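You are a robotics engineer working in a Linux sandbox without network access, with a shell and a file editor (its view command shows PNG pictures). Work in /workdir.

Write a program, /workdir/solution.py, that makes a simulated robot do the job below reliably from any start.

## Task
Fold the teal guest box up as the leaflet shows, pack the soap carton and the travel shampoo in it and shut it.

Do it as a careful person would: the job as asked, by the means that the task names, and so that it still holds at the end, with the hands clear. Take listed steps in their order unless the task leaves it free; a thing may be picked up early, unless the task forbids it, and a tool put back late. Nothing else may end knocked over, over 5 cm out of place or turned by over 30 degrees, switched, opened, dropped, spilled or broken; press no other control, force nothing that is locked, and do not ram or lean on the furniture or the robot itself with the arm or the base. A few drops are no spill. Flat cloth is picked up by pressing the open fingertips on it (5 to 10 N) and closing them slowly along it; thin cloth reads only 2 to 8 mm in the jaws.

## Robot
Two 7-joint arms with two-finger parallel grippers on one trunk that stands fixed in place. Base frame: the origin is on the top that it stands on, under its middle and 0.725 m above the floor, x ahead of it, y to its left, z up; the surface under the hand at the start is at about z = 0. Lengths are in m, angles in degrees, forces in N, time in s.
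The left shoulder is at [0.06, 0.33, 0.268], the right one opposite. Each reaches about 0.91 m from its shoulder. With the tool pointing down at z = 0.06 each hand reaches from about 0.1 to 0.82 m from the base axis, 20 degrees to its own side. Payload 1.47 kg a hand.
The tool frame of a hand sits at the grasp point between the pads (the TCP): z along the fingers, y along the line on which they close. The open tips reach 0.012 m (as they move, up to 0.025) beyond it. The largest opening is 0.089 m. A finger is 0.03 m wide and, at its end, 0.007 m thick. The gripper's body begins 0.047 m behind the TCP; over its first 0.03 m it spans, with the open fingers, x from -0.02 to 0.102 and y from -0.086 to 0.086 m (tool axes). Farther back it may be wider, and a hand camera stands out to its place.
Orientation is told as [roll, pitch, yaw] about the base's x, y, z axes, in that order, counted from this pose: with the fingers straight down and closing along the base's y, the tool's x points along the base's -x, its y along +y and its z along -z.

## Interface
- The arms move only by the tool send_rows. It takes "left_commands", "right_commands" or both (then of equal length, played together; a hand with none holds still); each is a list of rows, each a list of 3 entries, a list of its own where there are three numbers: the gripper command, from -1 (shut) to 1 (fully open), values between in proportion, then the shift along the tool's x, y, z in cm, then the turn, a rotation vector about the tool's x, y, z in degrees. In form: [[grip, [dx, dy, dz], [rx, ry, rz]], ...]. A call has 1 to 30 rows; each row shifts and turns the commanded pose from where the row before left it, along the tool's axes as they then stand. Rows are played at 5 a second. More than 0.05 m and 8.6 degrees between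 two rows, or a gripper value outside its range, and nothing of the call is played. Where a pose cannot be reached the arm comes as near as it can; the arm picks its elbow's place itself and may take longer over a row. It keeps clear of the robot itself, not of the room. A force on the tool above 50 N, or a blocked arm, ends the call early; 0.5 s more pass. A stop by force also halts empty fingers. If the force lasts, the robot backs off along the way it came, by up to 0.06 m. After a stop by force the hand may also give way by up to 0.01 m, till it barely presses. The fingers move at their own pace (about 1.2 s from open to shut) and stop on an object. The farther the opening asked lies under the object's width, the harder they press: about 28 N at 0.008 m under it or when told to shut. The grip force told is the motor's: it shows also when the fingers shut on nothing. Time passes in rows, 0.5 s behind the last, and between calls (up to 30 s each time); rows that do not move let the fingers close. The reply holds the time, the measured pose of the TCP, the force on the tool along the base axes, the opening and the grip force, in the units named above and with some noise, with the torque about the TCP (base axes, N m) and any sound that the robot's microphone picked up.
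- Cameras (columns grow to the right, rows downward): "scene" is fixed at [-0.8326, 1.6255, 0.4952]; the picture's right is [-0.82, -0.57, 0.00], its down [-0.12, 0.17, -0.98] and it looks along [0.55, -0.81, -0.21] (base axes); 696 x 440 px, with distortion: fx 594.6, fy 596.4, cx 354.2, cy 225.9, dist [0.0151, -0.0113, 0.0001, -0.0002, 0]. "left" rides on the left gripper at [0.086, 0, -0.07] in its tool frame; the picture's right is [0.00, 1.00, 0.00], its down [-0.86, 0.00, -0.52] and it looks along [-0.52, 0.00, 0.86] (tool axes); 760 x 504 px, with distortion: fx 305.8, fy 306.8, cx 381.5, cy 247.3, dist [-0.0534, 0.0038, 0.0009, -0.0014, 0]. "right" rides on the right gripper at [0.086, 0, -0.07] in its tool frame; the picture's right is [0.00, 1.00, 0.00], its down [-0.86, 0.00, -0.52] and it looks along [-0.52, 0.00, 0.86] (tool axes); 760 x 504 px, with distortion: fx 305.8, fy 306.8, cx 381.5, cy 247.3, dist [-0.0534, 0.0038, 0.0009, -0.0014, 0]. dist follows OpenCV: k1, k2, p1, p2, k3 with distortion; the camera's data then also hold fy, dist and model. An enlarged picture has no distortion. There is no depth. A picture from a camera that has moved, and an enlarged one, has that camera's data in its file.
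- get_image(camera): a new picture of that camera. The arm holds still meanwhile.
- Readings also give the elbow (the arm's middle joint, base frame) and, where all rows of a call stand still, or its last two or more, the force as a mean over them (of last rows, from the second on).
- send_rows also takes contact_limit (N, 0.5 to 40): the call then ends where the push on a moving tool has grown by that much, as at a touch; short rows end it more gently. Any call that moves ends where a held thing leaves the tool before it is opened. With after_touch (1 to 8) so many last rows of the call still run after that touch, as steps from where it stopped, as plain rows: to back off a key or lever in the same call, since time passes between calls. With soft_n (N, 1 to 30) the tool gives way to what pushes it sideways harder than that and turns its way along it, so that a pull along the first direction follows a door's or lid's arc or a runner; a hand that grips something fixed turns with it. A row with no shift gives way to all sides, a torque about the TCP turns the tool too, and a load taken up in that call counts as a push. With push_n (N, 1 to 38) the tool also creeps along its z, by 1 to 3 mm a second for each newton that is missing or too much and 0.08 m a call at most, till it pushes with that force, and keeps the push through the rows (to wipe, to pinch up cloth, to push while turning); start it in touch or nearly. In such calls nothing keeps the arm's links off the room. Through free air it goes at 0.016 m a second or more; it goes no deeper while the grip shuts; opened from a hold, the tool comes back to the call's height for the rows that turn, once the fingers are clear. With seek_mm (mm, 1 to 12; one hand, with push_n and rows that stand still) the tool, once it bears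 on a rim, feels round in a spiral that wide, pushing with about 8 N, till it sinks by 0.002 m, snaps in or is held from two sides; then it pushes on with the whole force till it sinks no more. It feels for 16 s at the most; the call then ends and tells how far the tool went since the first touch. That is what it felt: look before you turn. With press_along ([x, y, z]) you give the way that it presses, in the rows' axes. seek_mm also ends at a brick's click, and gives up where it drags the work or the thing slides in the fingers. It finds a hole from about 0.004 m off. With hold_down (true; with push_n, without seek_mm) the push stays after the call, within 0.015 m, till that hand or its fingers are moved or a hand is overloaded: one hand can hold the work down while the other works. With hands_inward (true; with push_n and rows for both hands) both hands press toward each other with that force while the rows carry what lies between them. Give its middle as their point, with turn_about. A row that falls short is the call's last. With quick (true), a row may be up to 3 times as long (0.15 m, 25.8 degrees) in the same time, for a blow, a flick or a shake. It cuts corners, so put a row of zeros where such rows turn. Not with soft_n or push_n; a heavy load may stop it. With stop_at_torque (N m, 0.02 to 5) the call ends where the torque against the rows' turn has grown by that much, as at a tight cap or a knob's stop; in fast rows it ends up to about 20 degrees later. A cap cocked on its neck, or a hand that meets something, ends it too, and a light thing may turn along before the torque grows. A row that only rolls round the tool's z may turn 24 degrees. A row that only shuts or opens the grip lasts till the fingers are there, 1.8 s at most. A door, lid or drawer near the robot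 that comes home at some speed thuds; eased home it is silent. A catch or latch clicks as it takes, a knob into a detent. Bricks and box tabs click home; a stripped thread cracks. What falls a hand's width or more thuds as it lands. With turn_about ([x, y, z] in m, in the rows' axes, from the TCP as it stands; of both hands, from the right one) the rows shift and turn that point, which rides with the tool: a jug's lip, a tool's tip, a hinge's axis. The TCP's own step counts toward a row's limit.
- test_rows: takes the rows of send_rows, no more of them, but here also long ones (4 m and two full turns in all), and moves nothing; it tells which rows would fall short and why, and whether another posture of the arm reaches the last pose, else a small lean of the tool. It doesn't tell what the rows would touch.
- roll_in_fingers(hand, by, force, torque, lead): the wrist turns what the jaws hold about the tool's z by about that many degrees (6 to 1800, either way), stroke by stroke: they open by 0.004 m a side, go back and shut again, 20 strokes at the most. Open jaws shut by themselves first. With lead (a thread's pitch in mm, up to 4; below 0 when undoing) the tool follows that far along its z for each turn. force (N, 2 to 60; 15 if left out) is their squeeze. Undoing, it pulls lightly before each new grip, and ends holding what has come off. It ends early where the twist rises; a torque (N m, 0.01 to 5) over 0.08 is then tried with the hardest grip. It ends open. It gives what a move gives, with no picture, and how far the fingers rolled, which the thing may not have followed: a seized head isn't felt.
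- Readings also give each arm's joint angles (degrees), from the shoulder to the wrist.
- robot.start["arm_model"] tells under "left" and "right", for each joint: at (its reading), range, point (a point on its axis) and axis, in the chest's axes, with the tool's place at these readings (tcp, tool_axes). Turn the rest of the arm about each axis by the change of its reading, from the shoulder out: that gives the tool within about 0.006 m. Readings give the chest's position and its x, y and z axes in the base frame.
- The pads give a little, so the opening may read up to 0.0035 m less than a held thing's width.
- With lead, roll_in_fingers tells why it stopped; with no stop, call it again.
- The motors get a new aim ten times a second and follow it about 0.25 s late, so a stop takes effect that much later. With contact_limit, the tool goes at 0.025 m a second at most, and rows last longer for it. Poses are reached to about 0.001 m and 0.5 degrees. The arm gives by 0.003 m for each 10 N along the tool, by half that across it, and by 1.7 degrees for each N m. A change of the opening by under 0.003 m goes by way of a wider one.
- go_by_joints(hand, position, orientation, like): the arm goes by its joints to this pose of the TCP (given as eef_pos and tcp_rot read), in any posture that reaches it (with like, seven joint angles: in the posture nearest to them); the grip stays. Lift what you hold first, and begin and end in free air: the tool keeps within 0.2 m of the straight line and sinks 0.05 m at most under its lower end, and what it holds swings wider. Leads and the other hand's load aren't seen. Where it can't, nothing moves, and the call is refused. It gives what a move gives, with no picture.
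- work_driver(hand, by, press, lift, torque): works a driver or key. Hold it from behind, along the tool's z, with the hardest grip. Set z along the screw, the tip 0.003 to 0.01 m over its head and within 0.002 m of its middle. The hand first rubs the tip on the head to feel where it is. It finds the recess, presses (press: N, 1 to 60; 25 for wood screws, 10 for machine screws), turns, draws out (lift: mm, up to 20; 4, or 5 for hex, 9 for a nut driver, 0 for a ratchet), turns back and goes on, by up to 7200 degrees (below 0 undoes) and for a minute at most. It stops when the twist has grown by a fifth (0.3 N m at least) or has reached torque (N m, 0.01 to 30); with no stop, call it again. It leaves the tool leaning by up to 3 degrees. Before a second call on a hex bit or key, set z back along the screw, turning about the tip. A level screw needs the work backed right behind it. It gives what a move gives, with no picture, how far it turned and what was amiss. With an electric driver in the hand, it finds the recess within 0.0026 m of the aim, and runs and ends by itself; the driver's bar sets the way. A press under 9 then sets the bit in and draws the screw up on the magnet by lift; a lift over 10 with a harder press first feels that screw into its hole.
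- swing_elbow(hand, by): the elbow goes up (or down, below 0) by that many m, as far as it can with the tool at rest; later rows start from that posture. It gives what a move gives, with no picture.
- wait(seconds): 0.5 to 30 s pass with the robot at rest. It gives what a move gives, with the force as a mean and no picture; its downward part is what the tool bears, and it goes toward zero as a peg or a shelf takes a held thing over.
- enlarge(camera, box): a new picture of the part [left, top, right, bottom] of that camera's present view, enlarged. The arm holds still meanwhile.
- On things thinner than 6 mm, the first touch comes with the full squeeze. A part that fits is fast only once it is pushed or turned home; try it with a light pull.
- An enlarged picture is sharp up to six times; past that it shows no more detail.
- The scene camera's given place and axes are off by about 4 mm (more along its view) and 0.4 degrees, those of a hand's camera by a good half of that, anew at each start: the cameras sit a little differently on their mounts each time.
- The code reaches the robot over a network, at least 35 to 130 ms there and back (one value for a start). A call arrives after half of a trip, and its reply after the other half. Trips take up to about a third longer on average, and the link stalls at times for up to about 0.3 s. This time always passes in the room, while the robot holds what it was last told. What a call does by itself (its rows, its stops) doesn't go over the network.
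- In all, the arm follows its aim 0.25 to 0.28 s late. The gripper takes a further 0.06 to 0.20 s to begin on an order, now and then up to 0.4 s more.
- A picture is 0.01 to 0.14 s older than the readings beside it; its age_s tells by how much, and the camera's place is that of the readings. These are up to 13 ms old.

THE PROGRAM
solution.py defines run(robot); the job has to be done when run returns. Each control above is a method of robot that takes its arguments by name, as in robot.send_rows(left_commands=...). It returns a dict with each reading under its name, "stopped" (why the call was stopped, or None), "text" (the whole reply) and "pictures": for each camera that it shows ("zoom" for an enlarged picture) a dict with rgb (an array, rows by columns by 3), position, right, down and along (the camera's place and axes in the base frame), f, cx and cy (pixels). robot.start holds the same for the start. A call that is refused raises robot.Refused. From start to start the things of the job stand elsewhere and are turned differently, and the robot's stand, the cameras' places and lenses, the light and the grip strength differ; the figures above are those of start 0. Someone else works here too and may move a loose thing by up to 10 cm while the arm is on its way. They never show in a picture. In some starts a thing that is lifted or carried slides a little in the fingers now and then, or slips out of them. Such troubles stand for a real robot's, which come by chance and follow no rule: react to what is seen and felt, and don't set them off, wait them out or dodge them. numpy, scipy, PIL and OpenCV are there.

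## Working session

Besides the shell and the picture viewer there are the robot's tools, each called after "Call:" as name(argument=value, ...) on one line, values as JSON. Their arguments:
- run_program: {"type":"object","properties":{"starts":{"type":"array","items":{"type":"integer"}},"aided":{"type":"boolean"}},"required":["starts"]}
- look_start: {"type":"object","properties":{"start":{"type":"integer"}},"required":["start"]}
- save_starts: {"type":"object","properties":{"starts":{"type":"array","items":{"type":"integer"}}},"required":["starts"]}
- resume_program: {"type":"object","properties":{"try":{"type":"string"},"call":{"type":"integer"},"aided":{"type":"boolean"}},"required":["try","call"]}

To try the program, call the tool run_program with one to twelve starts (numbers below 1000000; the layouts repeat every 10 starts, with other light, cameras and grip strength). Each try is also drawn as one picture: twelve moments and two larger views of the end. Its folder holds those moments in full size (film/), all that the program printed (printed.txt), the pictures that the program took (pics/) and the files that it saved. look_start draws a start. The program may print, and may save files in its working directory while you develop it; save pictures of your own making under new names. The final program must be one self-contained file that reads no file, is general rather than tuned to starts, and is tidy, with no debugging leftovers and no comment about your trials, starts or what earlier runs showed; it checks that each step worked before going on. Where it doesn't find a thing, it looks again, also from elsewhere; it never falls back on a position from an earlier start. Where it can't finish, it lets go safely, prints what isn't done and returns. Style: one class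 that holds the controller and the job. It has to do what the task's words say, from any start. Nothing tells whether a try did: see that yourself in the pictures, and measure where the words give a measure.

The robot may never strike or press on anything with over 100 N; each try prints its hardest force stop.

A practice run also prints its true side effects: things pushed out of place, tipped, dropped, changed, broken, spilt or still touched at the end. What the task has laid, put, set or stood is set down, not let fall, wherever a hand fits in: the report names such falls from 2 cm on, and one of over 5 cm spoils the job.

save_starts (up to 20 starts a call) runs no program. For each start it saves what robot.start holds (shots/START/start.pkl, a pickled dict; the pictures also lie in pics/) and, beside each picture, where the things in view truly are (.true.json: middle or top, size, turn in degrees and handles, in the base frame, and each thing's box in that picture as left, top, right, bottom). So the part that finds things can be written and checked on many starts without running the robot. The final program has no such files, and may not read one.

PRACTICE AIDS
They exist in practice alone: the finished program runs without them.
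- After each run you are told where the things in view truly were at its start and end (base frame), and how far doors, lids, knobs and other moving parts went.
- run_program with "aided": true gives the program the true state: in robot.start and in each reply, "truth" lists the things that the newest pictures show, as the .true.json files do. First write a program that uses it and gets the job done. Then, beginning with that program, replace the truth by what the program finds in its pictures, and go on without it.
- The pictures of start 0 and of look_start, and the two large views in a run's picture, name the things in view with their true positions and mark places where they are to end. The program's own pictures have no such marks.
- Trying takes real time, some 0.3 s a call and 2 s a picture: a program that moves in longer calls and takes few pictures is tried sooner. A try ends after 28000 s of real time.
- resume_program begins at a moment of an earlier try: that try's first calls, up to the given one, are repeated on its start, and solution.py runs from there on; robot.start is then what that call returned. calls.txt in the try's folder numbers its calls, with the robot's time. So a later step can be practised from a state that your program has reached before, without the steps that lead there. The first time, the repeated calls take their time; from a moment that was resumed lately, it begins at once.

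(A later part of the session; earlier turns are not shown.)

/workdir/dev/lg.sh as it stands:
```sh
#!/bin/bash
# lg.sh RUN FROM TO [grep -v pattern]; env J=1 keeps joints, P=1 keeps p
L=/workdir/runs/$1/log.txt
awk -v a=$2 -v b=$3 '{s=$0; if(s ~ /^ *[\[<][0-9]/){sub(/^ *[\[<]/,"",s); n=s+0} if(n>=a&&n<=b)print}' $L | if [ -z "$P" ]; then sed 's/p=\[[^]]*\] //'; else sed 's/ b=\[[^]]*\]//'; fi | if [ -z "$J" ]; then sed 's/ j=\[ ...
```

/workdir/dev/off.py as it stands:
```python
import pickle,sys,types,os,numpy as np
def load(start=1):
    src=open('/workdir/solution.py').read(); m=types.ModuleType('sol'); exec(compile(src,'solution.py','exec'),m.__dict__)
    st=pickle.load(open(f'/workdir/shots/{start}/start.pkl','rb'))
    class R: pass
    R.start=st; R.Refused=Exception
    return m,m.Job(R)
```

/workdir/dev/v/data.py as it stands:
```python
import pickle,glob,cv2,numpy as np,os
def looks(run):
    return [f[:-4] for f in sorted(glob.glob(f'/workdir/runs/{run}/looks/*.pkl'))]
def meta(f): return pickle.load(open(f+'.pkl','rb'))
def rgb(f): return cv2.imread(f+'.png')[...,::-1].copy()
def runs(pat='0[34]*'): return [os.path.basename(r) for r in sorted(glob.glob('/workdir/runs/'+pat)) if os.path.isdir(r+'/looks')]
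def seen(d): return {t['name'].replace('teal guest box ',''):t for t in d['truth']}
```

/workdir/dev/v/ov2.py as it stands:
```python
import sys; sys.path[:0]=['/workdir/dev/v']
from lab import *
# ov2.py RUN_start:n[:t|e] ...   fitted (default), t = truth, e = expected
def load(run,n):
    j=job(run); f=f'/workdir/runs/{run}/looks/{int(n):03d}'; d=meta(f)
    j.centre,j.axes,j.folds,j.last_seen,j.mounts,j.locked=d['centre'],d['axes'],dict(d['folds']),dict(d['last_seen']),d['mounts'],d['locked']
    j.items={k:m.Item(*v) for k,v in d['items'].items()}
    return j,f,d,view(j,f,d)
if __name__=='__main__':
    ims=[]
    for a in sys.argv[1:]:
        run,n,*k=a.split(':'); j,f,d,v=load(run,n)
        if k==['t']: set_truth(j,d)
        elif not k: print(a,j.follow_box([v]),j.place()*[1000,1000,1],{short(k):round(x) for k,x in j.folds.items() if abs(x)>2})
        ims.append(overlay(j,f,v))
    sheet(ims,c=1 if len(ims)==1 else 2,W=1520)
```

```bash
cd /workdir/dev; cat src/25_see.py
```

```text
    # ------------------------------------------------------------------ reading pictures

    def view(self, hand):
        shot = self.listen(self.robot.get_image(camera=hand))["pictures"][hand]
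        lens = np.array([[shot["f"], 0, shot["cx"]], [0, shot["fy"], shot["cy"]], [0, 0, 1]])
        rgb = cv2.undistort(shot["rgb"], lens, np.array(shot["dist"])).astype(np.float32)
        some = rgb[::8, ::8].reshape(-1, 3)
        table = np.median(some[(some[:, 1] < 1.3 * some[:, 0]) & (some[:, 1] > 80)], axis=0)
        red, green, blue = cv2.split(cv2.GaussianBlur(rgb / table, (0, 0), 0.8))
        teal = (green - red) / (green + red + 0.05) * (blue < 1.45 * green + 0.02)
        yellow = (green - blue) / (green + blue + 0.1)
        shares = {"box": (teal - 0.08) / 0.14,
                  "soap": np.minimum(0.15 - abs(yellow - 0.195), 0.17 - 3 * teal) / 0.09,
                  "shampoo": np.minimum(-teal - 0.025, 0.02 - 2 * yellow) / 0.06}
        view = View(hand, np.array(shot["position"]), np.array([shot[axis] for axis in ("right", "down", "along")]),
                    lens, None, None, None)
        dark = cv2.morphologyEx(np.uint8((green < 0.36) & (teal < 0.12)), cv2.MORPH_OPEN, np.ones((9, 9)))
        hidden = (cv2.dilate(dark, np.ones((5, 5))) | self.robot_in(view, dark.shape)) > 0
        colours = {name: np.where(hidden & (share < 0.5), 0, np.clip(2 * share - 1, -1, 1)).astype(np.float32)
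                   for name, share in shares.items()}
        for name in ITEMS:
            colours[name][shares["box"] > 0.5] = -0.2
            colours["box"][shares[name] > 0.5] = 0
        colours["box"] = cv2.resize(colours["box"], None, fx=0.25, fy=0.25, interpolation=cv2.INTER_AREA)
        tint = cv2.GaussianBlur(green - red, (0, 0), 0.8)
        strongest = cv2.dilate(tint * (teal > 0.15), np.ones((9, 9)))
        slopes = np.dstack([cv2.Sobel(tint, -1, *order, scale=1 / 8) / np.maximum(strongest, 0.04) * (strongest > 0.02)
                            for order in ((1, 0), (0, 1))])
        return view._replace(hidden=hidden & (teal < 0.15), slopes=slopes, colours=colours)

    def robot_in(self, view, shape):
        """A mask of where the robot's own pale parts stand in a view."""
        mask, other = np.zeros(shape, np.uint8), self.measured(OTHER[view.hand])
        mask[int(0.9 * shape[0]):] = 1
        parts = [(other.tip - other.axes[:, 2] * back, 0.05) for back in np.arange(0.11, 0.35, 0.03)]
        parts += [(other.tip + other.axes @ [x, 0, -0.11], 0.033) for x in (-0.04, 0.06, 0.09)]
        feet = [(self.shoulder(hand) * [1, 1, 0], 0.065) for hand in HANDS] + [(X * 0.005, 0.055)]
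        parts += [(foot + Z * z, radius if z < 0.02 else 0.05) for foot, radius in feet for z in np.arange(0, 0.2, 0.03)]
        ring = np.array([(cosd(a), sind(a), 0) for a in range(0, 360, 30)])
        for middle, radius in parts:
            outline = middle + radius * (ring if middle[2] < 0.02 else ring @ tool(Y + 0.01 * Z, middle - view.place).T)
            pixels, depths = self.project(view, outline)
            if depths.min() > 0.01:
                cv2.fillPoly(mask, [pixels.astype(np.int32)], 1)
        return mask

    def mounted(self, view):
        """The camera's place and axes, with what is known of how it sits on its mount."""
        mount = self.mounts[view.hand]
        return view.place + mount[:3] @ view.axes, cv2.Rodrigues(mount[3:])[0].T @ view.axes

    def project(self, view, points):
        """The pixels and the depths of points."""
        place, axes = self.mounted(view)
        seen = (points - place) @ (view.lens @ axes).T
        return seen[:, :2] / np.maximum(seen[:, 2:], 0.005), seen[:, 2]

    def rays(self, view, pixels):
        return np.c_[pixels, np.ones(len(pixels))] @ np.linalg.inv(view.lens).T @ self.mounted(view)[1]

    def agreement(self, views, name, parts):
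        """How much of a thing's colour its parts cover, less what else they cover. Parts are (outline, coloured)."""
        total, breaks = 0.0, np.cumsum([len(outline) for outline, _ in parts])
        for view in views:
            colour = view.colours[name]
            scale = colour.shape[1] / view.hidden.shape[1]
            pixels = (self.project(view, np.vstack([outline for outline, _ in parts]))[0] + 0.5) * scale - 0.5
            left, top = np.clip(pixels.min(axis=0), 0, colour.shape[::-1]).astype(int)
            right, bottom = np.clip(pixels.max(axis=0) + 2, 0, colour.shape[::-1]).astype(int)
            if right <= left or bottom <= top:
                continue
            mask, corners = np.zeros((bottom - top, right - left), np.uint8), np.int32(16 * (pixels - [left, top]))
            shapes = [(corners[end - len(outline):end], outline, coloured) for end, (outline, coloured) in zip(breaks, parts)]
            if name != "box":
                shapes.sort(key=lambda shape: -np.linalg.norm(shape[1].mean(axis=0) - view.place))
            for shape, _, coloured in shapes:
                cv2.fillPoly(mask, [shape if name == "box" else cv2.convexHull(shape)], coloured, shift=4)
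            total += float(np.sum(mask * colour[top:bottom, left:right]))
        return total

    @staticmethod
    def climb(merit, starts, steps, keep=1):
        """The best place near the `keep` best of the starts, and its merit."""
        found = []
        for start in sorted(starts, key=merit)[-keep:]:
            options = {"initial_simplex": np.vstack([start, start + np.diag(steps)]), "maxfev": 70}
            found.append(minimize(lambda place: -merit(place), start, method="Nelder-Mead", options=options))
        best = min(found, key=lambda result: result.fun)
        return best.x, -best.fun

    # ------------------------------------------------------------------ finding the box

    def panel_frames(self, folds):
        """Each panel's turn and shift (mm) in the box's own axes."""
        placed = self.placements(folds)
        return (np.array([placed[name][part] for name in NAMES]) for part in (0, 1))

    def traced(self, folds):
        """The points of all panels' outlines, in metres along the box's own axes."""
        frames, origins = self.panel_frames(folds)
        points = (np.einsum("nij,nj->ni", frames[EDGES.panel], EDGES.point) + origins[EDGES.panel]) / 1000
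        return [points[EDGES.outline == number] for number in range(len(NAMES))]

    def cover(self, views, outlines, place):
        """The agreement of the box with the views when it stands at `place`: x, y and yaw."""
        frame, centre = turn(Z, place[2]), np.r_[place[:2], 0.0]
        return self.agreement(views, "box", [(outline @ frame.T + centre, 1) for outline in outlines])

    def place(self):
        return np.r_[self.centre[:2], heading(self.axes[:, 0])]

    def search_box(self, views, starts, keep):
        """Takes the best place near the starts, if it is clearly better than the expected one."""
        outlines = self.traced(self.folds)
        place, merit = self.climb(lambda place: self.cover(views, outlines, place), starts, [0.012, 0.012, 5], keep)
        if self.centre is None or merit > self.cover(views, outlines, self.place()) + 100:
            self.set_frame(place, place[2])

    def search_folds(self, views):
        """Takes the state, on the way from the folds last seen to the expected ones, that the views show."""
        shares, before = np.linspace(-0.1, 1.2, 27), self.last_seen
        states = [{name: before[name] + share * (self.folds[name] - before[name]) for name in NAMES} for share in shares]
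        merits = [self.cover(views, self.traced(folds), self.place()) for folds in states]
        self.folds = states[np.argmax(merits - 60 * np.sqrt(abs(shares - 1)))]

    def scan_folds(self, views, likely):
        """Tries each fold over its whole range, both with the next panel turning along and with it keeping its slope."""
        for name in (name for name in NAMES if self.doubt(name) > 0.1):
            angles = np.r_[self.folds[name], likely[name], np.arange(-64 if name == "lid" else -8, 121, 8)]
            following = [other for other in NAMES if BLANK[other].parent == name and BLANK[other].out @ BLANK[name].out > 0]
            options = [{**self.folds, name: angle, **{other: self.folds[other] + self.folds[name] - angle for other in kept}}
                       for kept in [[]] + [following] * bool(following) for angle in angles]
            self.folds = max(options, key=lambda folds: self.cover(views, self.traced(folds), self.place())
                             - 5 * np.sqrt(abs(folds[name] - likely[name])))

    def first_hits(self, eye, rays, frames, origins):
        """The depth at which each ray meets the box, and the panel that it meets."""
        depths, panels = np.full(len(rays), np.inf), np.full(len(rays), -1)
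        for number, (frame, origin) in enumerate(zip(frames, origins)):
            start, along = 1000 * (eye - origin) @ frame, 1000 * rays @ frame
            depth = (CARD / 2 - start[2]) / (along[:, 2] + 1e-9)
            hit = (depth > 0) & (depth < depths) & (panel_at(start + depth[:, None] * along) == number)
            depths[hit], panels[hit] = depth[hit], number
        return depths, panels

    def visible_edges(self, view, frames, origins):
        """Where teal should end in a view: points, their panels, the ways across, and which are on the outline.

        It ends at the outline of a face and, where a brown cut edge lies before more card, at that edge's far side.
        """
        eye, own = self.mounted(view)[0], frames[EDGES.panel]
        outs, faces = np.einsum("nij,nj->ni", own, EDGES.out), own[:, :, 2]
        points = np.einsum("nij,nj->ni", own, EDGES.point) / 1000 + origins[EDGES.panel]
        points += outs * np.select([EDGES.cut, points[:, 2] < 0.003], [0.0, -0.0008], 0.0005)[:, None]
        sight = (eye - points) / np.linalg.norm(eye - points, axis=1)[:, None]
        facing, cut_shows = np.sum(faces * sight, axis=1), EDGES.cut & (np.sum(outs * sight, axis=1) > 0.4)
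        faces = faces * np.sign(facing)[:, None] * CARD / 2000
        pixels, depths = self.project(view, points)
        across = (self.project(view, points + np.cross(faces, outs))[0] - pixels)[:, ::-1] * [1, -1]
        outward = np.where(cut_shows[:, None], -faces, 0.001 * outs)
        across *= np.sign(np.sum(across * (self.project(view, points + outward)[0] - pixels), axis=1))[:, None]
        across /= np.linalg.norm(across, axis=1)[:, None] + 1e-9
        near, far = (self.project(view, points + side * faces)[0] for side in (1, -1))
        before, inside = self.first_hits(eye, self.rays(view, near - 3 * across), frames, origins)
        behind, beyond = (self.first_hits(eye, self.rays(view, far + out * across), frames, origins)[0] for out in (3, 10))
        outermost = np.isinf(behind) & np.isinf(beyond)
        on_card = cut_shows & np.isfinite(behind) & (behind > depths + 0.004) & (before > depths - 0.004)
        at_face = (inside == EDGES.panel) & (abs(facing) > 0.15) & (np.isinf(behind) | on_card)
        apart = pixels[at_face, None] - pixels[cut_shows]
        at_face[at_face] = ~np.any((abs(np.sum(apart * across[cut_shows], axis=2)) < 3 + 0.6 / depths[cut_shows])
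                                   & (np.linalg.norm(apart, axis=2) < 4 + 1.3 / depths[cut_shows])
                                   & (depths[at_face, None] > depths[cut_shows] + 0.008), axis=1)
        return (np.r_[(points + faces)[at_face], (points - faces)[on_card]], np.r_[EDGES.panel[at_face], EDGES.panel[on_card]],
                np.r_[across[at_face], -across[on_card]], np.r_[outermost[at_face], outermost[on_card]])

    @staticmethod
    def end_of_teal(view, pixels, across, reach):
        """How far from each pixel, along `across` and within `reach`, the teal falls off; NaN if it does not."""
        steps = np.arange(-reach - 1, reach + 2)
        lines = np.float32(pixels[:, None] + steps[:, None] * across[:, None])
        slopes = cv2.remap(view.slopes, lines, None, cv2.INTER_LINEAR)
        covered = cv2.remap(np.uint8(view.hidden), np.float32(lines + 3 * across[:, None]), None, cv2.INTER_NEAREST)
        falls = -np.einsum("nsi,ni->ns", slopes, across)
        aslant = abs(np.einsum("nsi,ni->ns", slopes, across[:, ::-1] * [1, -1]))
        before, peak, after = falls[:, :-2], falls[:, 1:-1], falls[:, 2:]
        merit = (peak - aslant[:, 1:-1]) * ((peak >= before) & (peak > after) & (covered[:, 1:-1] == 0))
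        best = np.arange(len(pixels)), np.argmax(merit * (1 - 0.5 * abs(steps[1:-1]) / reach), axis=1)
        offsets = steps[1:-1][best[1]] + ((after - before) / (4 * peak - 2 * before - 2 * after + 1e-9))[best]
        return np.where(merit[best] > 0.08, offsets, np.nan)

    def match_edges(self, view, reach):
        """For points on the box's edges: how many pixels off the view has them, and how they move with the box's
        place, its folds and the camera's mount. Also their depths, and which of them lie on the box's outline."""
        frames, origins = self.panel_frames(self.folds)
        frames, origins = self.axes @ frames, self.centre + origins @ self.axes.T / 1000
        points, panels, across, outermost = self.visible_edges(view, frames, origins)
        pixels, depths = self.project(view, points)
        used = np.flatnonzero((depths > 0.03) & np.all((pixels > 4) & (pixels + 5 < view.hidden.shape[::-1]), axis=1))
        used = used[~view.hidden[tuple(np.int32(pixels + 3 * across)[used].T[::-1])]]
        points, panels, across, outermost, pixels, depths = (
            values[used] for values in (points, panels, across, outermost, pixels, depths))
        offsets = self.end_of_teal(view, pixels, across, reach) if len(used) else np.zeros(0)
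        eye, axes = self.mounted(view)
        lens_axes = view.lens @ axes
        pull = (across @ lens_axes[:2] - np.outer(np.sum(across * pixels, axis=1), lens_axes[2])) / depths[:, None]
        pivots = np.einsum("nij,nj->ni", frames, [panel.crease for panel in BLANK.values()]) / 1000 + origins
        hinges = np.einsum("nij,nj->ni", frames, np.cross([panel.out for panel in BLANK.values()], Z))
        by_fold = np.einsum("nki,ni->nk", np.cross(hinges, points[:, None] - pivots), pull) * HANGS_ON[panels]
        changes = np.c_[pull[:, :2], np.radians(np.cross(points - self.centre, pull)[:, 2]), np.radians(by_fold),
                        -pull @ axes.T, -np.cross(points - eye, pull) @ axes.T]
        return offsets, changes, depths, outermost

    def follow_box(self, views):
        """Fits the box near its expected state. Returns how many points of its outline are found, and of how many."""
        expected, changed = self.folds, self.folds != self.last_seen
        for _ in range(1 + changed):
            self.search_box(views, [self.place()], 1)
            if changed:
                self.folds = expected
                self.search_folds(views)
        return self.fit_nearby(views)

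    def fit_nearby(self, views):
        mounts, found = self.mounts, self.fit_box(views, [0.003, 0.003, 1.5] + [self.doubt(name) for name in NAMES], 0.2)
        self.mounts = mounts
        return found

    def find_box(self, views):
        """Looks for the box everywhere and in every state. The flat blank also shows how the cameras sit."""
        everywhere = [np.array([x, y, yaw]) for x in (0.1, 0.2, 0.3) for y in np.arange(-0.3, 0.31, 0.075)
                      for yaw in range(-180, 180, 20)]
        expected, options = (self.centre, self.axes, self.folds, self.mounts), []
        if self.centre is None:
            self.search_box(views, everywhere, 6)
            found, looked_for = self.fit_box(views, [0.02, 0.02, 10] + [0.001] * len(NAMES), 1.0)
            options.append((found / max(looked_for, 100), self.centre, self.axes, self.folds, self.mounts))
        else:
            for starts in ([self.place()], everywhere):
                for folds in (expected[2], self.last_seen):
                    self.centre, self.axes, self.folds, self.mounts = *expected[:2], folds, expected[3]
                    self.search_box(views, starts, 4)
                    for _ in range(2):
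                        self.scan_folds(views, folds)
                        self.search_box(views, [self.place()], 1)
                    found, looked_for = self.fit_box(views, [0.005, 0.005, 3] + [2 * self.doubt(name) for name in NAMES], 0.2)
                    options.append((found / max(looked_for, 100), self.centre, self.axes, self.folds, expected[3]))
                if max(option[0] for option in options) > 0.8:
                    break
        share, *best = max(options, key=lambda option: option[0])
        self.log('   <find_box', [round(option[0], 2) for option in options])  #dbg
        self.centre, self.axes, self.folds, self.mounts = best if share > GOOD_FIT else expected
        if share > GOOD_FIT:
            self.last_seen = dict(self.folds)
        return share > GOOD_FIT

    def doubt(self, name):
        """How far a fold may be from its expected angle."""
        if name == "floor" or kind(name) in SIDE_WALL and name[1] in self.locked:
            return 0.01
        return 1.0 if self.lies_flat(name) else 1.5 if self.locked and name in ("front", "back") else 4.0

    def fit_box(self, views, doubt, mount_doubt):
        """Moves the box's place and folds, within their `doubt`, onto the edges in the views.

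        Returns how many points of its outline are found there, and how many are in view.
        """
        def state():
            return np.r_[self.place(), [self.folds[name] for name in NAMES], self.mounts["left"], self.mounts["right"]]

        expected, spread = state(), np.r_[doubt, mount_doubt * np.tile(MOUNT_DOUBT, 2)]
        for reach in (14, 14, 9, 6, 4, 4):
            off = expected - state()
            off[2] = wrap(off[2])
            matrix, vector, found = np.diag(spread ** -2.0), off * spread ** -2.0, []
            for view in views:
                offsets, changes, depths, outermost = self.match_edges(view, reach)
                mount = np.zeros((len(offsets), 12))
                mount[:, 6 * HANDS.index(view.hand):][:, :6] = changes[:, -6:]
                changes, noise = np.c_[changes[:, :-6], mount], 0.5 + 0.12 / depths
                weights = np.nan_to_num(0.25 / (noise ** 2 + (offsets * 3 / reach) ** 2))
                matrix += (changes.T * weights) @ changes
                vector += changes.T @ (weights * np.nan_to_num(offsets))
                found += list((abs(offsets) < 2.5 * noise)[outermost])
            new = state() + spread * np.linalg.solve(matrix * np.outer(spread, spread), vector * spread)
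            self.set_frame(new, new[2])
            self.folds = dict(zip(NAMES, new[3:-12].tolist()))
            self.mounts = dict(zip(HANDS, new[-12:].reshape(2, 6)))
        return sum(found), len(found)

    # ------------------------------------------------------------------ finding soap and shampoo

    def colour_spots(self, views, name):
        """The places on the table over which the views show patches of an item's colour, largest first."""
        spots = []
        for view in views:
            mask = cv2.morphologyEx(np.uint8(view.colours[name] > 0.3), cv2.MORPH_OPEN, np.ones((3, 3)))
            _, _, stats, middles = cv2.connectedComponentsWithStats(mask)
            for area, ray in zip(stats[1:, cv2.CC_STAT_AREA], self.rays(view, middles[1:])):
                spot = view.place + ray * (0.015 - view.place[2]) / min(ray[2], -1e-6)
                if area > 12 and -0.08 < spot[0] < 0.5 and abs(spot[1]) < 0.9:
                    spots.append((area, spot[:2]))
        return [spot for _, spot in sorted(spots, key=lambda spot: -spot[0])]

    def fit_item(self, views, name, size, starts):
        """The best place for an item near the starts: how many pixels bear it out, and the item."""
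        parts = item_parts(name, size)

        def cover(place, views=views):
            frame, centre = turn(Z, place[2]), np.r_[place[:2], size[2] / 2]
            return self.agreement(views, name, [(outline @ frame.T + centre, tint) for outline, tint in parts])

        place = self.climb(cover, starts, [0.008, 0.008, 8], 4)[0]
        place, merit = self.climb(cover, [place], [0.003, 0.003, 3])
        area = cover(place, [view._replace(colours={name: abs(view.colours[name])}) for view in views])
        self.log(f'   <item {name} {place.round(3)} {size[1]} merit {merit:.0f} area {area:.0f}')  #dbg
        return merit * (merit > 0.4 * area), Item(np.r_[place[:2], size[2] / 2], place[2], size)

    def find_item(self, views, name, share=1.0):
        """Notes where an item lies, flat or on its side. False if the views do not show enough of it."""
        known, spots = self.items.get(name), self.colour_spots(views, name)[:5]
        if not spots:
            return False
        length, width, height = known.size if known else ITEMS[name]
        starts = [np.r_[spot - offset * length * np.array([cosd(yaw), sind(yaw)]), yaw] for spot in spots
                  for offset in ((0.42, -0.4) if name == "shampoo" else (0.1,)) for yaw in range(0, 360, 12)]
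        guesses = [(1.0, (length, width, height), starts), (0.78, (length, height, width), starts)]
        if known:
            guesses.append((1.25, known.size, [np.r_[known.centre[:2], known.yaw]]))
        found = [(trust, *self.fit_item(views, name, size, starts)) for trust, size, starts in guesses]
        _, merit, item = max(found, key=lambda option: option[0] * option[1])
        if merit > share * ENOUGH_OF[name]:
            self.items[name] = item
        return merit > share * ENOUGH_OF[name]

    def slid_in_fingers(self, view, name, cap):
        """How far (m) a held item's middle lies from the fingertips along the hand's x; its cap is on the side `cap`."""
        hand, parts = self.measured(view.hand), item_parts(name, self.items[name].size)

        def cover(slide):
            frame = hand.axes @ turn(Y, slide[2]) @ np.diag([cap, 1, 1])
            centre = hand.tip + hand.axes @ [slide[0], 0, slide[1]]
            return self.agreement([view], name, [(outline @ frame.T + centre, tint) for outline, tint in parts])

        starts = [np.array([along, 0.0, pitch]) for along in np.arange(-0.024, 0.025, 0.006) for pitch in (-15, 0, 15)]
        slide = self.climb(lambda slide: cover(slide) * (1 - abs(slide) @ [0, 5, 0.002]), starts, [0.003, 0.003, 4], 2)[0]
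        self.log(f'   <slid {name} {slide.round(4)} {cover(slide):.0f}')  #dbg
        return slide[0]
```

```bash
cd /workdir/dev; cat v/t3.py; ls v; W=200 ./lg.sh 044_start300 315 332
```

```text
import sys; sys.path[:0]=['/workdir/dev/v']
from lab import *
from ov2 import load
from multiprocessing import Pool
PEEK={'survey','pushed','swept','raised','clamped','bent','beside','outer up','shut','pulled','pressed','tuck','ajar','bending','entered','released'}
FIX=len(sys.argv)>2 and sys.argv[2]=='fix'
def one(r):
    out=[]
    for f in looks(r):
        d=meta(f)
        if d['tag'] in PEEK or 'check_item' in d['tag']: continue
        j,f,d,v=load(r,f[-3:])
        if FIX and (d['locked'] or d['tag']=='lock_side'):
            Fo=truth(d)[1]
            if d['tag']=='lock_side' and len(d['locked'])==1 or d['tag']=='lock_walls': j.folds.update(front=84.5,back=88.5)
        iv=j.match_edges(v,4)[3].sum(); got=j.follow_box([v]); T,Fo,S=truth(d); e=1000*j.axes.T@(j.centre-np.r_[T[:2],0])
        out.append((d['tag'],r[-3:],f[-3:],got[0],got[1],iv,e[0],e[1],m.wrap(j.place()[2]-T[2])))
    return out
if __name__=='__main__':
    R=runs(sys.argv[1]+'*'); rows=sum(Pool(2).map(one,R),[])
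    tags=sorted({r[0] for r in rows})
    for t in tags:
        q=[r for r in rows if r[0]==t and r[4]>=20]
        if not q: continue
        s=np.array([r[3]/r[4] for r in q]); e=np.array([r[6:9] for r in q]); k=s.argmin()
        print(f'{t:34s} n={len(q):3d} share min {s.min():.2f} med {np.median(s):.2f} found min {min(r[3] for r in q)} worst {q[k][1:6]} mean {e.mean(0)} max {abs(e).max(0)}')
acc.py
bad.py
data.py
hand.py
it0.py
it1.py
it2.py
it3.py
it4.py
it5.py
it6.py
lab.py
mv.py
ov.py
ov2.py
surv.py
syn.py
t2.py
t3.py
track.py
315 set_gap<let_go<stroke_down l b=[87.6 -0.1 4.] e=[0.1 -0.2 -1.]/0 F=[0.2,1.0,-0.9] w=30.5 
316 let_go<stroke_down<roll_side l b=[87. -1.2 65.4] e=[1.2 -0.7 0.4]/0 F=[-0.1,-0.3,0.7] w=30.5 
 <317> lock_side: box=[0.29,0.024,0.002] yaw=91.0 tilt=1 BW=88 LBE=88 LFE=86 LIW=17 LOW=22 LWT=44 RBE=87 RFE=84 RIW=63 ROW=60 RWT=48
 (317) REJ 11/26(29) err 27.2 2.6 0.5 BA+14 be--7 o++43 r++49 i++40 
318 rise<travel<press_rim l b=[86.9 0.1 78.1] e=[-0.2 -0.9 -1.9]/0 F=[0.1,-0.2,0.1] w=30.5 
319 by_joints<true_up<rise l b=[88.4 -0.2 80.1] e=[0.2 0.6 0.1]/0 F=[0.3,-0.1,-0.1] w=30.5 
320 travel<press_rim<press_home l b=[87.8 -1.7 67.1] e=[1.7 -0.2 -0.9]/0 F=[-1.4,-0.5,2.2] w=60.4 
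321 press_rim<press_home<lock_side l b=[80.7 -2.5 61.8] e=[2.4 -7.3 8.8]/1 F=[-4.1,-5.5,17.5] w=62.5 
322 press_home<lock_side<lock_walls l b=[80.9 -2.5 61.5] e=[2.4 -7.1 8.5]/1 F=[-4.0,-5.6,16.5] w=62.1 
323 press_home<lock_side<lock_walls l b=[81.4 -2.7 61.2] e=[2.6 -6.6 9.2]/1 F=[-4.1,-6.5,17.2] w=62.3 O=[1 3 1] 
324 press_home<lock_side<lock_walls l b=[81.1 -2.7 60.7] e=[2.6 -6.9 9.7]/1 F=[-3.2,-6.6,17.5] w=62.1 
325 press_home<lock_side<lock_walls l b=[81.3 -2.5 60.6] e=[2.4 -6.7 9.6]/1 F=[-2.9,-4.8,17.6] w=62.1 O=[1 4 0] 
 <325> MISHAP the tabs of a side wall did not click home
326 set_gap<hands_off r b=[-88.8 30. 27.3] e=[-0.2 0.2 0.7]/1 F=[-0.6,0.6,0.1] w=34.7 O=[-2 -5 18] 
327 rise<hands_off l b=[84.6 -3.8 93.9] e=[1.3 3.2 -126.4]/1 F=[0.5,-2.0,3.6] w=59.7 row 3 (left hand): the held thing left the tool
328 rise<hands_off l b=[84.1 1.1 215.5] e=[-3.6 2.8 -4.8]/1 F=[0.6,-0.1,-0.5] w=59.7 
329 by_joints<true_up<rise l b=[81.4 -2.7 220.] e=[0.1 0.1 -0.3]/0 F=[0.4,0.0,-0.6] w=59.7 
330 rise<hands_off r b=[-86.5 29.4 221.9] e=[0.4 2.5 1.6]/1 F=[-0.1,0.0,0.0] w=34.7 
331 by_joints<true_up<rise r b=[-88.5 29.7 220.2] e=[0.1 0.5 -0.]/0 F=[0.0,-0.8,-0.3] w=34.7 
332 hands_off l b=[122. -11.5 218.8] e=[1.5 1.3 -1.5]/0 F=[-0.6,0.4,1.0] w=59.7 
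332 hands_off r b=[-128.4 35.9 220.2] e=[1.4 -0.2 -0.1]/0 F=[0.0,0.8,0.3] w=34.7 
```

```bash
cd /workdir; cat dev/v/ov2.py | head -30; cat dev/v/lab.py | head -40; python3 - <<'EOF'
import cv2,numpy as np
a=[cv2.imread(f'/workdir/runs/{r}/looks/{n}.png') for r,n in (('044_start300','317'),('044_start301','271'),('044_start304','367'),('044_start301','268'))]
cv2.imwrite('/tmp/a.png',np.vstack([np.hstack(a[:2]),np.hstack(a[2:])]))
EOF
```

```text
import sys; sys.path[:0]=['/workdir/dev/v']
from lab import *
# ov2.py RUN_start:n[:t|e] ...   fitted (default), t = truth, e = expected
def load(run,n):
    j=job(run); f=f'/workdir/runs/{run}/looks/{int(n):03d}'; d=meta(f)
    j.centre,j.axes,j.folds,j.last_seen,j.mounts,j.locked=d['centre'],d['axes'],dict(d['folds']),dict(d['last_seen']),d['mounts'],d['locked']
    j.items={k:m.Item(*v) for k,v in d['items'].items()}
    return j,f,d,view(j,f,d)
if __name__=='__main__':
    ims=[]
    for a in sys.argv[1:]:
        run,n,*k=a.split(':'); j,f,d,v=load(run,n)
        if k==['t']: set_truth(j,d)
        elif not k: print(a,j.follow_box([v]),j.place()*[1000,1000,1],{short(k):round(x) for k,x in j.folds.items() if abs(x)>2})
        ims.append(overlay(j,f,v))
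    sheet(ims,c=1 if len(ims)==1 else 2,W=1520)
import sys,types,time; sys.path[:0]=['/workdir/dev/v','/workdir/dev']
from data import *
from scipy.spatial.transform import Rotation as Rot
cv2.setNumThreads(1)
np.set_printoptions(precision=1,suppress=True,linewidth=220)
m=types.ModuleType('sol'); exec(compile(open('/workdir/solution.py').read(),'solution.py','exec'),m.__dict__)
NAMES={'front wall':'front','back wall':'back','lid':'lid','tuck flap':'tuck'}
for w,s in(('left',-1),('right',1)):
    for a,b in(('front ear',)*2,('back ear',)*2,('outer wall','outer'),('wall top','rim'),('inner wall','inner'),('lid wing','wing')): NAMES[w+' '+a]=(b,s)
def short(k): return k[0].upper()+k[1] if isinstance(k,str) else ''.join(w[0] for w in k[0].split())+'+-'[k[1]<0]
class Rob:
    Refused=Exception
    def __init__(s,start): s.start=pickle.load(open(f'/workdir/shots/{start%10}/start.pkl','rb'))
    def get_image(s,camera): return {'text':'','pictures':{camera:dict(s.d['cam'],rgb=rgb(s.f))}}
def job(run):
    r=Rob(int(run.split('start')[1])); j=m.Job(r); j.robot=r; j.log=lambda *a:None; return j
def view(j,f,d=None):
    d=d or meta(f); j.robot.f,j.robot.d=f,d; j.reply=dict(j.reply)
    for h in m.HANDS:
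        p=m.Pose(*d['poses'][h]); j.aim[h]=p; j.reply[h+'_eef_pos']=m.tcp_of(p); j.reply[h+'_gripper_width']=p.gap
        j.reply[h+'_tcp_rot']=Rot.from_matrix(p.axes@m.tool(-m.X).T).as_euler('xyz',degrees=True)
    return j.view(d['hand'])
def truth(d):
    K=d['known']; t=K['teal guest box']; folds=dict.fromkeys(m.BLANK,0.0); folds.update({k:K[n]['now'] for n,k in NAMES.items() if n in K})
    yaw=t['yaw']; S=seen(d)
    return np.r_[t['centre'][:2],yaw],folds,{k for n,k in NAMES.items() if n in S}
def set_truth(j,d):
    p,j.folds,_=truth(d); j.set_frame(p,p[2])
def overlay(j,f,v,zoom=2,reach=6):
    d=meta(f); c=d['cam']; im=cv2.undistort(rgb(f),v.lens,np.array(c['dist']))[...,::-1].copy()
    im[v.hidden]=(im[v.hidden]*0.7+[60,0,40]).astype(np.uint8)
    im=cv2.resize(im,None,fx=zoom,fy=zoom,interpolation=cv2.INTER_CUBIC); got={}
    def tr(fr,ev,arg):
        if fr.f_code.co_name=='match_edges':
            def loc(fr,ev,arg):
                if ev=='return': got.update(fr.f_locals)
                return loc
            return loc
    sys.settrace(tr); off=j.match_edges(v,reach)[0]; sys.settrace(None)
    for p,a,o,s in zip(got['pixels'],got['across'],off,got['outermost']):
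```

View /tmp/a.png

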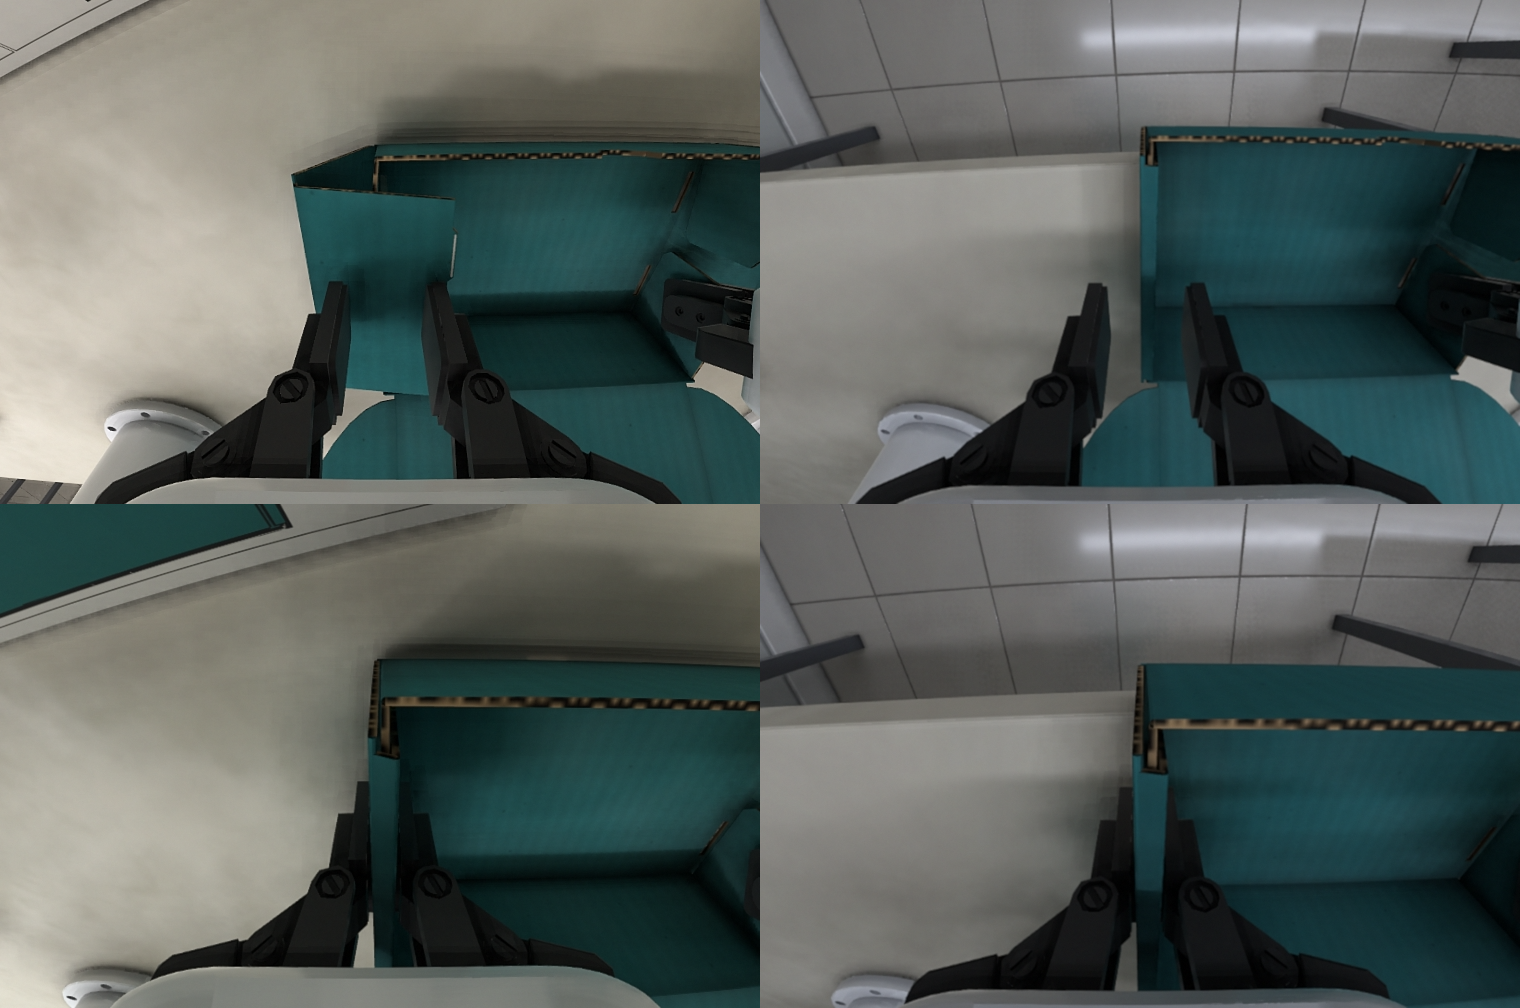

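```bash
cd /workdir; W=190 dev/lg.sh 043_start209 326 440 "by_joints\|rise<\|travel<survey\|<route\|set_gap<hands\|hands_off [lr]" | sed 's/box=\[[^]]*\] yaw=[-0-9.]* //' | awk '!(/survey:/ && seen++%4)' | head -75
```

```text
 <326> lock_side: tilt=1 BW=88 LBE=89 LFE=86 LIW=15 LOW=25 LWT=46 RBE=86 RFE=85 RIW=64 ROW=50 RWT=46
 (326) REJ 15/33(31) err 32.7 -0.5 4.0 BA+11 be--6 be++5 o++52 r++55 i++44 
 <326> MISHAP the box does not look as it should
 <333> survey: tilt=0 FW=81 LBE=84 LFE=86 LIW=15 LOW=24 LWT=41 RBE=86 RFE=85 RIW=60 ROW=47 RWT=44
 <find_box [np.float64(0.91),np.float64(0.92)]
 (341) survey err -0.7 0.5 -0.4 soap:[0 -1] shampoo:[1 -1] 
342 travel<hold_down<pin_for r b=[-50.8 1.3 89.3] e=[-1.3 0.6 -0.7]/0 F=[0.1,-1.0,0.9] w=0.1 
343 hold_down<pin_for<crease_rim r b=[-53. -0.9 7.2] e=[0.9 -1.6 -0.8]/0 F=[0.6,0.1,0.6] w=0.1 
344 touch_down<hold_down<pin_for r b=[-52.5 -0.3 1.8] e=[0.3 -1.1 4.8]/0 F=[-0.7,0.2,0.6] w=0.1 row 4 (right hand): touch
345 press_on<hold_down<pin_for r b=[-52.4 -0.3 1.5] e=[0.3 -1. 3.1]/0 F=[-2.4,-3.5,9.6] w=0.1 
346 press_on<hold_down<pin_for r b=[-52.2 -0.4 1.4] e=[0.4 -0.8 3.]/0 F=[-3.4,-4.9,17.5] w=0.1 
348 travel<crease_rim<mend l b=[123.3 1.6 58.9] e=[-1.6 0.5 -2.4]/0 F=[0.1,0.2,-0.1] w=88.9 O=[-4 -5 17] 
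349 crease_rim<mend<lock_walls l b=[137.8 0.2 60.9] e=[-0.2 4.5 -0.4]/1 F=[0.7,8.8,3.8] w=5.3 O=[-3 -5 18] 
350 set_gap<grip_card<crease_rim l b=[137.9 0.2 60.9] e=[-0.2 4.6 -0.4]/1 F=[1.4,9.2,3.6] w=4.7 O=[-3 -5 17] 
351 grip_card<crease_rim<mend l b=[137.1 0.1 61.8] e=[-0.1 3.8 -0.5]/1 F=[0.6,8.8,4.2] w=4.7 O=[-4 -4 17] 
352 crease_rim<mend<lock_walls l b=[94. -0.2 79.] e=[0.2 2.3 4.9]/2 F=[-2.0,8.1,12.5] w=11.4 O=[-3 -5 17] 
353 crease_rim<mend<lock_walls l b=[95.5 -0.7 58.2] e=[0.6 3.9 3.]/1 F=[-0.1,8.9,8.5] w=17.5 O=[-2 -6 17] 
354 set_gap<crease_rim<mend l b=[91.3 0.5 54.9] e=[-0.5 -0.3 -0.3]/0 F=[-0.2,0.0,0.3] w=39.6 O=[-3 -5 17] 
 <354> MISHAP the fingers caught on the rim
 <361> survey: tilt=0 FW=81 LBE=84 LFE=86 LIW=15 LOW=24 LWT=41 RBE=85 RFE=83 RIW=8 ROW=38 RWT=70
 <find_box [np.float64(0.92),np.float64(0.92)]
 (368) survey err -1.4 0.2 -0.3 r+-24 i++25 soap:[0 -1] shampoo:[1 -1] 
369 travel<hold_down<pin_for r b=[-50.7 1.2 90.6] e=[-1.2 0.7 0.6]/0 F=[-0.5,-1.0,0.4] w=0.0 
370 hold_down<pin_for<crease_rim r b=[-51.7 -1.1 9.4] e=[1.1 -0.3 1.4]/0 F=[0.4,0.6,0.9] w=0.0 
371 touch_down<hold_down<pin_for r b=[-52.3 -1. 1.9] e=[1. -0.9 4.9]/0 F=[0.8,-0.4,0.0] w=0.0 row 4 (right hand): touch
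372 press_on<hold_down<pin_for r b=[-51.7 -1.1 1.5] e=[1.1 -0.3 3.2]/0 F=[-3.1,-4.6,11.7] w=0.0 
373 press_on<hold_down<pin_for r b=[-51.6 -1.3 1.4] e=[1.3 -0.1 3.1]/0 F=[-4.8,-6.8,17.8] w=0.0 
374 travel<crease_rim<mend l b=[133.2 2.9 54.8] e=[-2.9 -0.7 -0.]/0 F=[-0.3,0.2,-0.6] w=88.5 O=[-3 -6 17] 
375 crease_rim<mend<lock_walls l b=[139.5 0.2 55.9] e=[-0.2 0.1 1.1]/0 F=[-1.5,0.7,1.3] w=2.1 O=[-3 -5 16] 
376 set_gap<grip_card<crease_rim l b=[139.4 0.1 56.] e=[-0.1 -0. 1.2]/0 F=[-1.4,1.6,1.1] w=2.1 O=[-2 -4 16] 
377 crease_rim<mend<lock_walls l b=[90.4 0.2 77.4] e=[-0.2 -1.3 3.3]/0 F=[-1.3,0.8,5.9] w=2.1 O=[-2 -5 17] 
378 crease_rim<mend<lock_walls l b=[90.6 0.6 56.8] e=[-0.6 -1. 1.6]/0 F=[-2.1,1.5,6.7] w=2.1 O=[-3 -4 19] 
379 crease_rim<mend<lock_walls l b=[150.1 0.6 7.9] e=[-0.6 1.8 0.4]/0 F=[2.2,5.0,3.7] w=2.1 O=[-3 -5 19] 
380 crease_rim<mend<lock_walls l b=[143.5 0.9 105.7] e=[-0.9 -0.4 1.1]/0 F=[-0.8,0.8,-0.3] w=50.0 O=[-1 -4 17] 
 <381> crease_rim: tilt=0 BW=43 FW=80 LBE=84 LFE=86 LIW=15 LOW=24 LWT=41 RBE=85 RFE=85 ROW=29 RWT=42
 (381) ok 107/110(76) err 0.0 -0.4 0.3 be+-5 r+-5 i++7 
384 travel<park<make_room r b=[-282.3 15.1 117.8] e=[-1.4 -2.6 -2.2]/0 F=[0.0,-0.7,0.1] w=0.0 
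385 travel<pinch<raise_back l b=[88. 29.1 88.1] e=[-1.1 -0.6 0.8]/0 F=[1.1,0.3,-0.1] w=35.1 
 <386> check_box<pinch: tilt=0 BW=43 FW=80 LBE=84 LIW=15 LWT=41 L=-39 RBE=85 RFE=85 ROW=29 RWT=42
 (386) ok 72/80(87) err -1.1 -0.2 -0.1 r+-6 i++5 
387 pinch<raise_back<lock_walls l b=[88.6 62.7 39.] e=[-0.1 -0.6 0.9]/0 F=[-0.1,0.3,-0.3] w=35.1 
388 set_gap<grip_card<pinch l b=[88.7 62.8 39.5] e=[-0.1 -0.5 1.4]/0 F=[-1.1,0.0,3.0] w=1.9 
389 raise_back<lock_walls l b=[89.1 59.9 39.7] e=[-0.5 -0.1 1.4]/0 F=[0.7,-0.3,3.2] w=1.9 
391 travel<pinch<raise_back r b=[-279.4 11.5 119.7] e=[0.3 -0.6 -0.3]/0 F=[-0.6,0.1,-0.6] w=34.9 O=[-1 0 4] 
 <393> check_box<pinch: tilt=0 BW=47 LBE=84 LIW=15 LOW=24 LWT=41 L=-39 RBE=90 RFE=85 ROW=29 RWT=42
 (393) ok 71/82(120) err -0.4 -0.1 -0.1 r+-6 i++5 
394 pinch<raise_back<lock_walls r b=[-89.5 57.9 38.1] e=[0.2 -1.1 -0.2]/0 F=[0.1,-0.5,-0.5] w=34.9 O=[0 0 3] 
395 set_gap<grip_card<pinch r b=[-88.8 57.9 38.1] e=[0.2 -0.4 -0.2]/0 F=[0.4,2.1,0.7] w=1.8 O=[0 -1 3] 
396 set_gap<let_go<raise_back l b=[88.9 60.3 39.2] e=[-1.1 0.3 1.]/0 F=[0.5,0.0,-0.7] w=35.0 
397 let_go<raise_back<lock_walls l b=[89.6 21.5 84.3] e=[-0.8 0.8 0.1]/0 F=[-0.8,0.0,0.1] w=35.0 
400 raise_back<lock_walls r b=[-88.3 31.8 27.9] e=[-0.2 -0. 0.1]/0 F=[-0.9,0.0,3.0] w=1.8 
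402 travel<roll_side<lock_side l b=[128.5 -0.9 63.7] e=[0.9 1.3 5.5]/1 F=[-1.2,3.2,13.4] w=83.8 O=[-1 -1 4] 
404 roll_side<lock_side<lock_walls l b=[75.7 0. 65.4] e=[-0. -0.1 -0.8]/0 F=[-0.3,0.2,0.3] w=48.5 O=[-1 0 3] 
405 roll_side<lock_side<lock_walls l b=[82.2 -1.6 13.3] e=[1.7 -0.3 1.3]/0 F=[1.1,-1.8,3.2] w=20.0 O=[0 2 2] 
406 stroke_down<roll_side<lock_side l b=[88. 0. 13.1] e=[-0. -0.3 1.1]/0 F=[0.0,-2.1,2.2] w=5.4 
407 stroke_down<roll_side<lock_side l b=[88.6 0.6 21.5] e=[-0.6 0. -0.5]/0 F=[0.0,-0.3,0.2] w=4.3 
408 stroke_down<roll_side<lock_side l b=[87.7 0.4 12.7] e=[-0.4 -0.8 2.7]/0 F=[-1.0,-2.9,2.2] w=4.1 O=[1 1 3] 
409 set_gap<let_go<stroke_down l b=[86.7 -0. 11.6] e=[0.1 -1.8 1.6]/0 F=[-0.9,-2.8,1.3] w=30.0 O=[0 4 2] 
410 let_go<stroke_down<roll_side l b=[87.4 -0.2 69.6] e=[0.3 -1.1 -0.4]/0 F=[-0.3,0.3,-0.1] w=29.6 
 <411> lock_side: tilt=0 BW=92 LBE=90 LFE=86 LIW=15 LOW=24 LWT=41 RBE=91 RFE=85 RIW=58 ROW=12
 (411) REJ 17/45(30) err 39.9 -3.3 1.2 BA+11 be--6 fe++6 o++89 i++52 
 <411> MISHAP the box does not look as it should
 <418> survey: tilt=4 FW=78 LBE=84 LFE=86 LIW=15 LOW=24 LWT=40 RBE=85 RFE=85 RIW=58 ROW=13 RWT=39
 <find_box [np.float64(0.8),np.float64(0.77)]
 (425) survey err -1.5 1.5 -0.0 fe-+6 r+-22 i++18 soap:[0 -1] shampoo:[1 -1] 
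427 travel<hold_down<pin_for r b=[-50.8 0.6 91.] e=[-0.7 0.6 1.]/0 F=[0.1,-0.6,-0.8] w=0.0 
428 hold_down<pin_for<crease_rim r b=[-52.1 0.1 10.8] e=[-0.1 -0.7 2.8]/0 F=[0.1,-0.7,-0.3] w=0.0 
429 touch_down<hold_down<pin_for r b=[-51.1 -0.3 1.7] e=[0.3 0.3 4.7]/0 F=[0.1,-0.4,0.7] w=0.0 row 4 (right hand): touch
430 press_on<hold_down<pin_for r b=[-51.2 -0.3 1.4] e=[0.3 0.2 3.1]/0 F=[-3.5,-4.1,12.2] w=0.0 
431 press_on<hold_down<pin_for r b=[-51.1 -0.4 1.3] e=[0.4 0.3 3.]/0 F=[-2.8,-5.0,17.7] w=0.0 
432 travel<crease_rim<mend l b=[145.5 0.3 33.4] e=[-0.2 -1.3 0.2]/0 F=[-1.0,0.0,1.1] w=88.8 O=[-2 -4 17] 
433 crease_rim<mend<lock_walls l b=[152.9 -0.3 33.2] e=[0.2 2. -0.]/0 F=[0.7,3.5,1.1] w=2.1 O=[-3 -4 19] 
434 set_gap<grip_card<crease_rim l b=[152.9 -0.2 33.2] e=[0.1 2. -0.]/0 F=[0.7,3.9,1.5] w=2.1 O=[-2 -4 19] 
435 crease_rim<mend<lock_walls l b=[91.7 0.1 78.2] e=[-0.1 -0. 4.1]/0 F=[-2.4,1.1,8.1] w=2.1 O=[-3 -4 20] 
436 crease_rim<mend<lock_walls l b=[93. 0.6 55.8] e=[-0.6 1.4 0.6]/0 F=[-1.6,1.9,-0.2] w=2.1 O=[-2 -4 19] 
```

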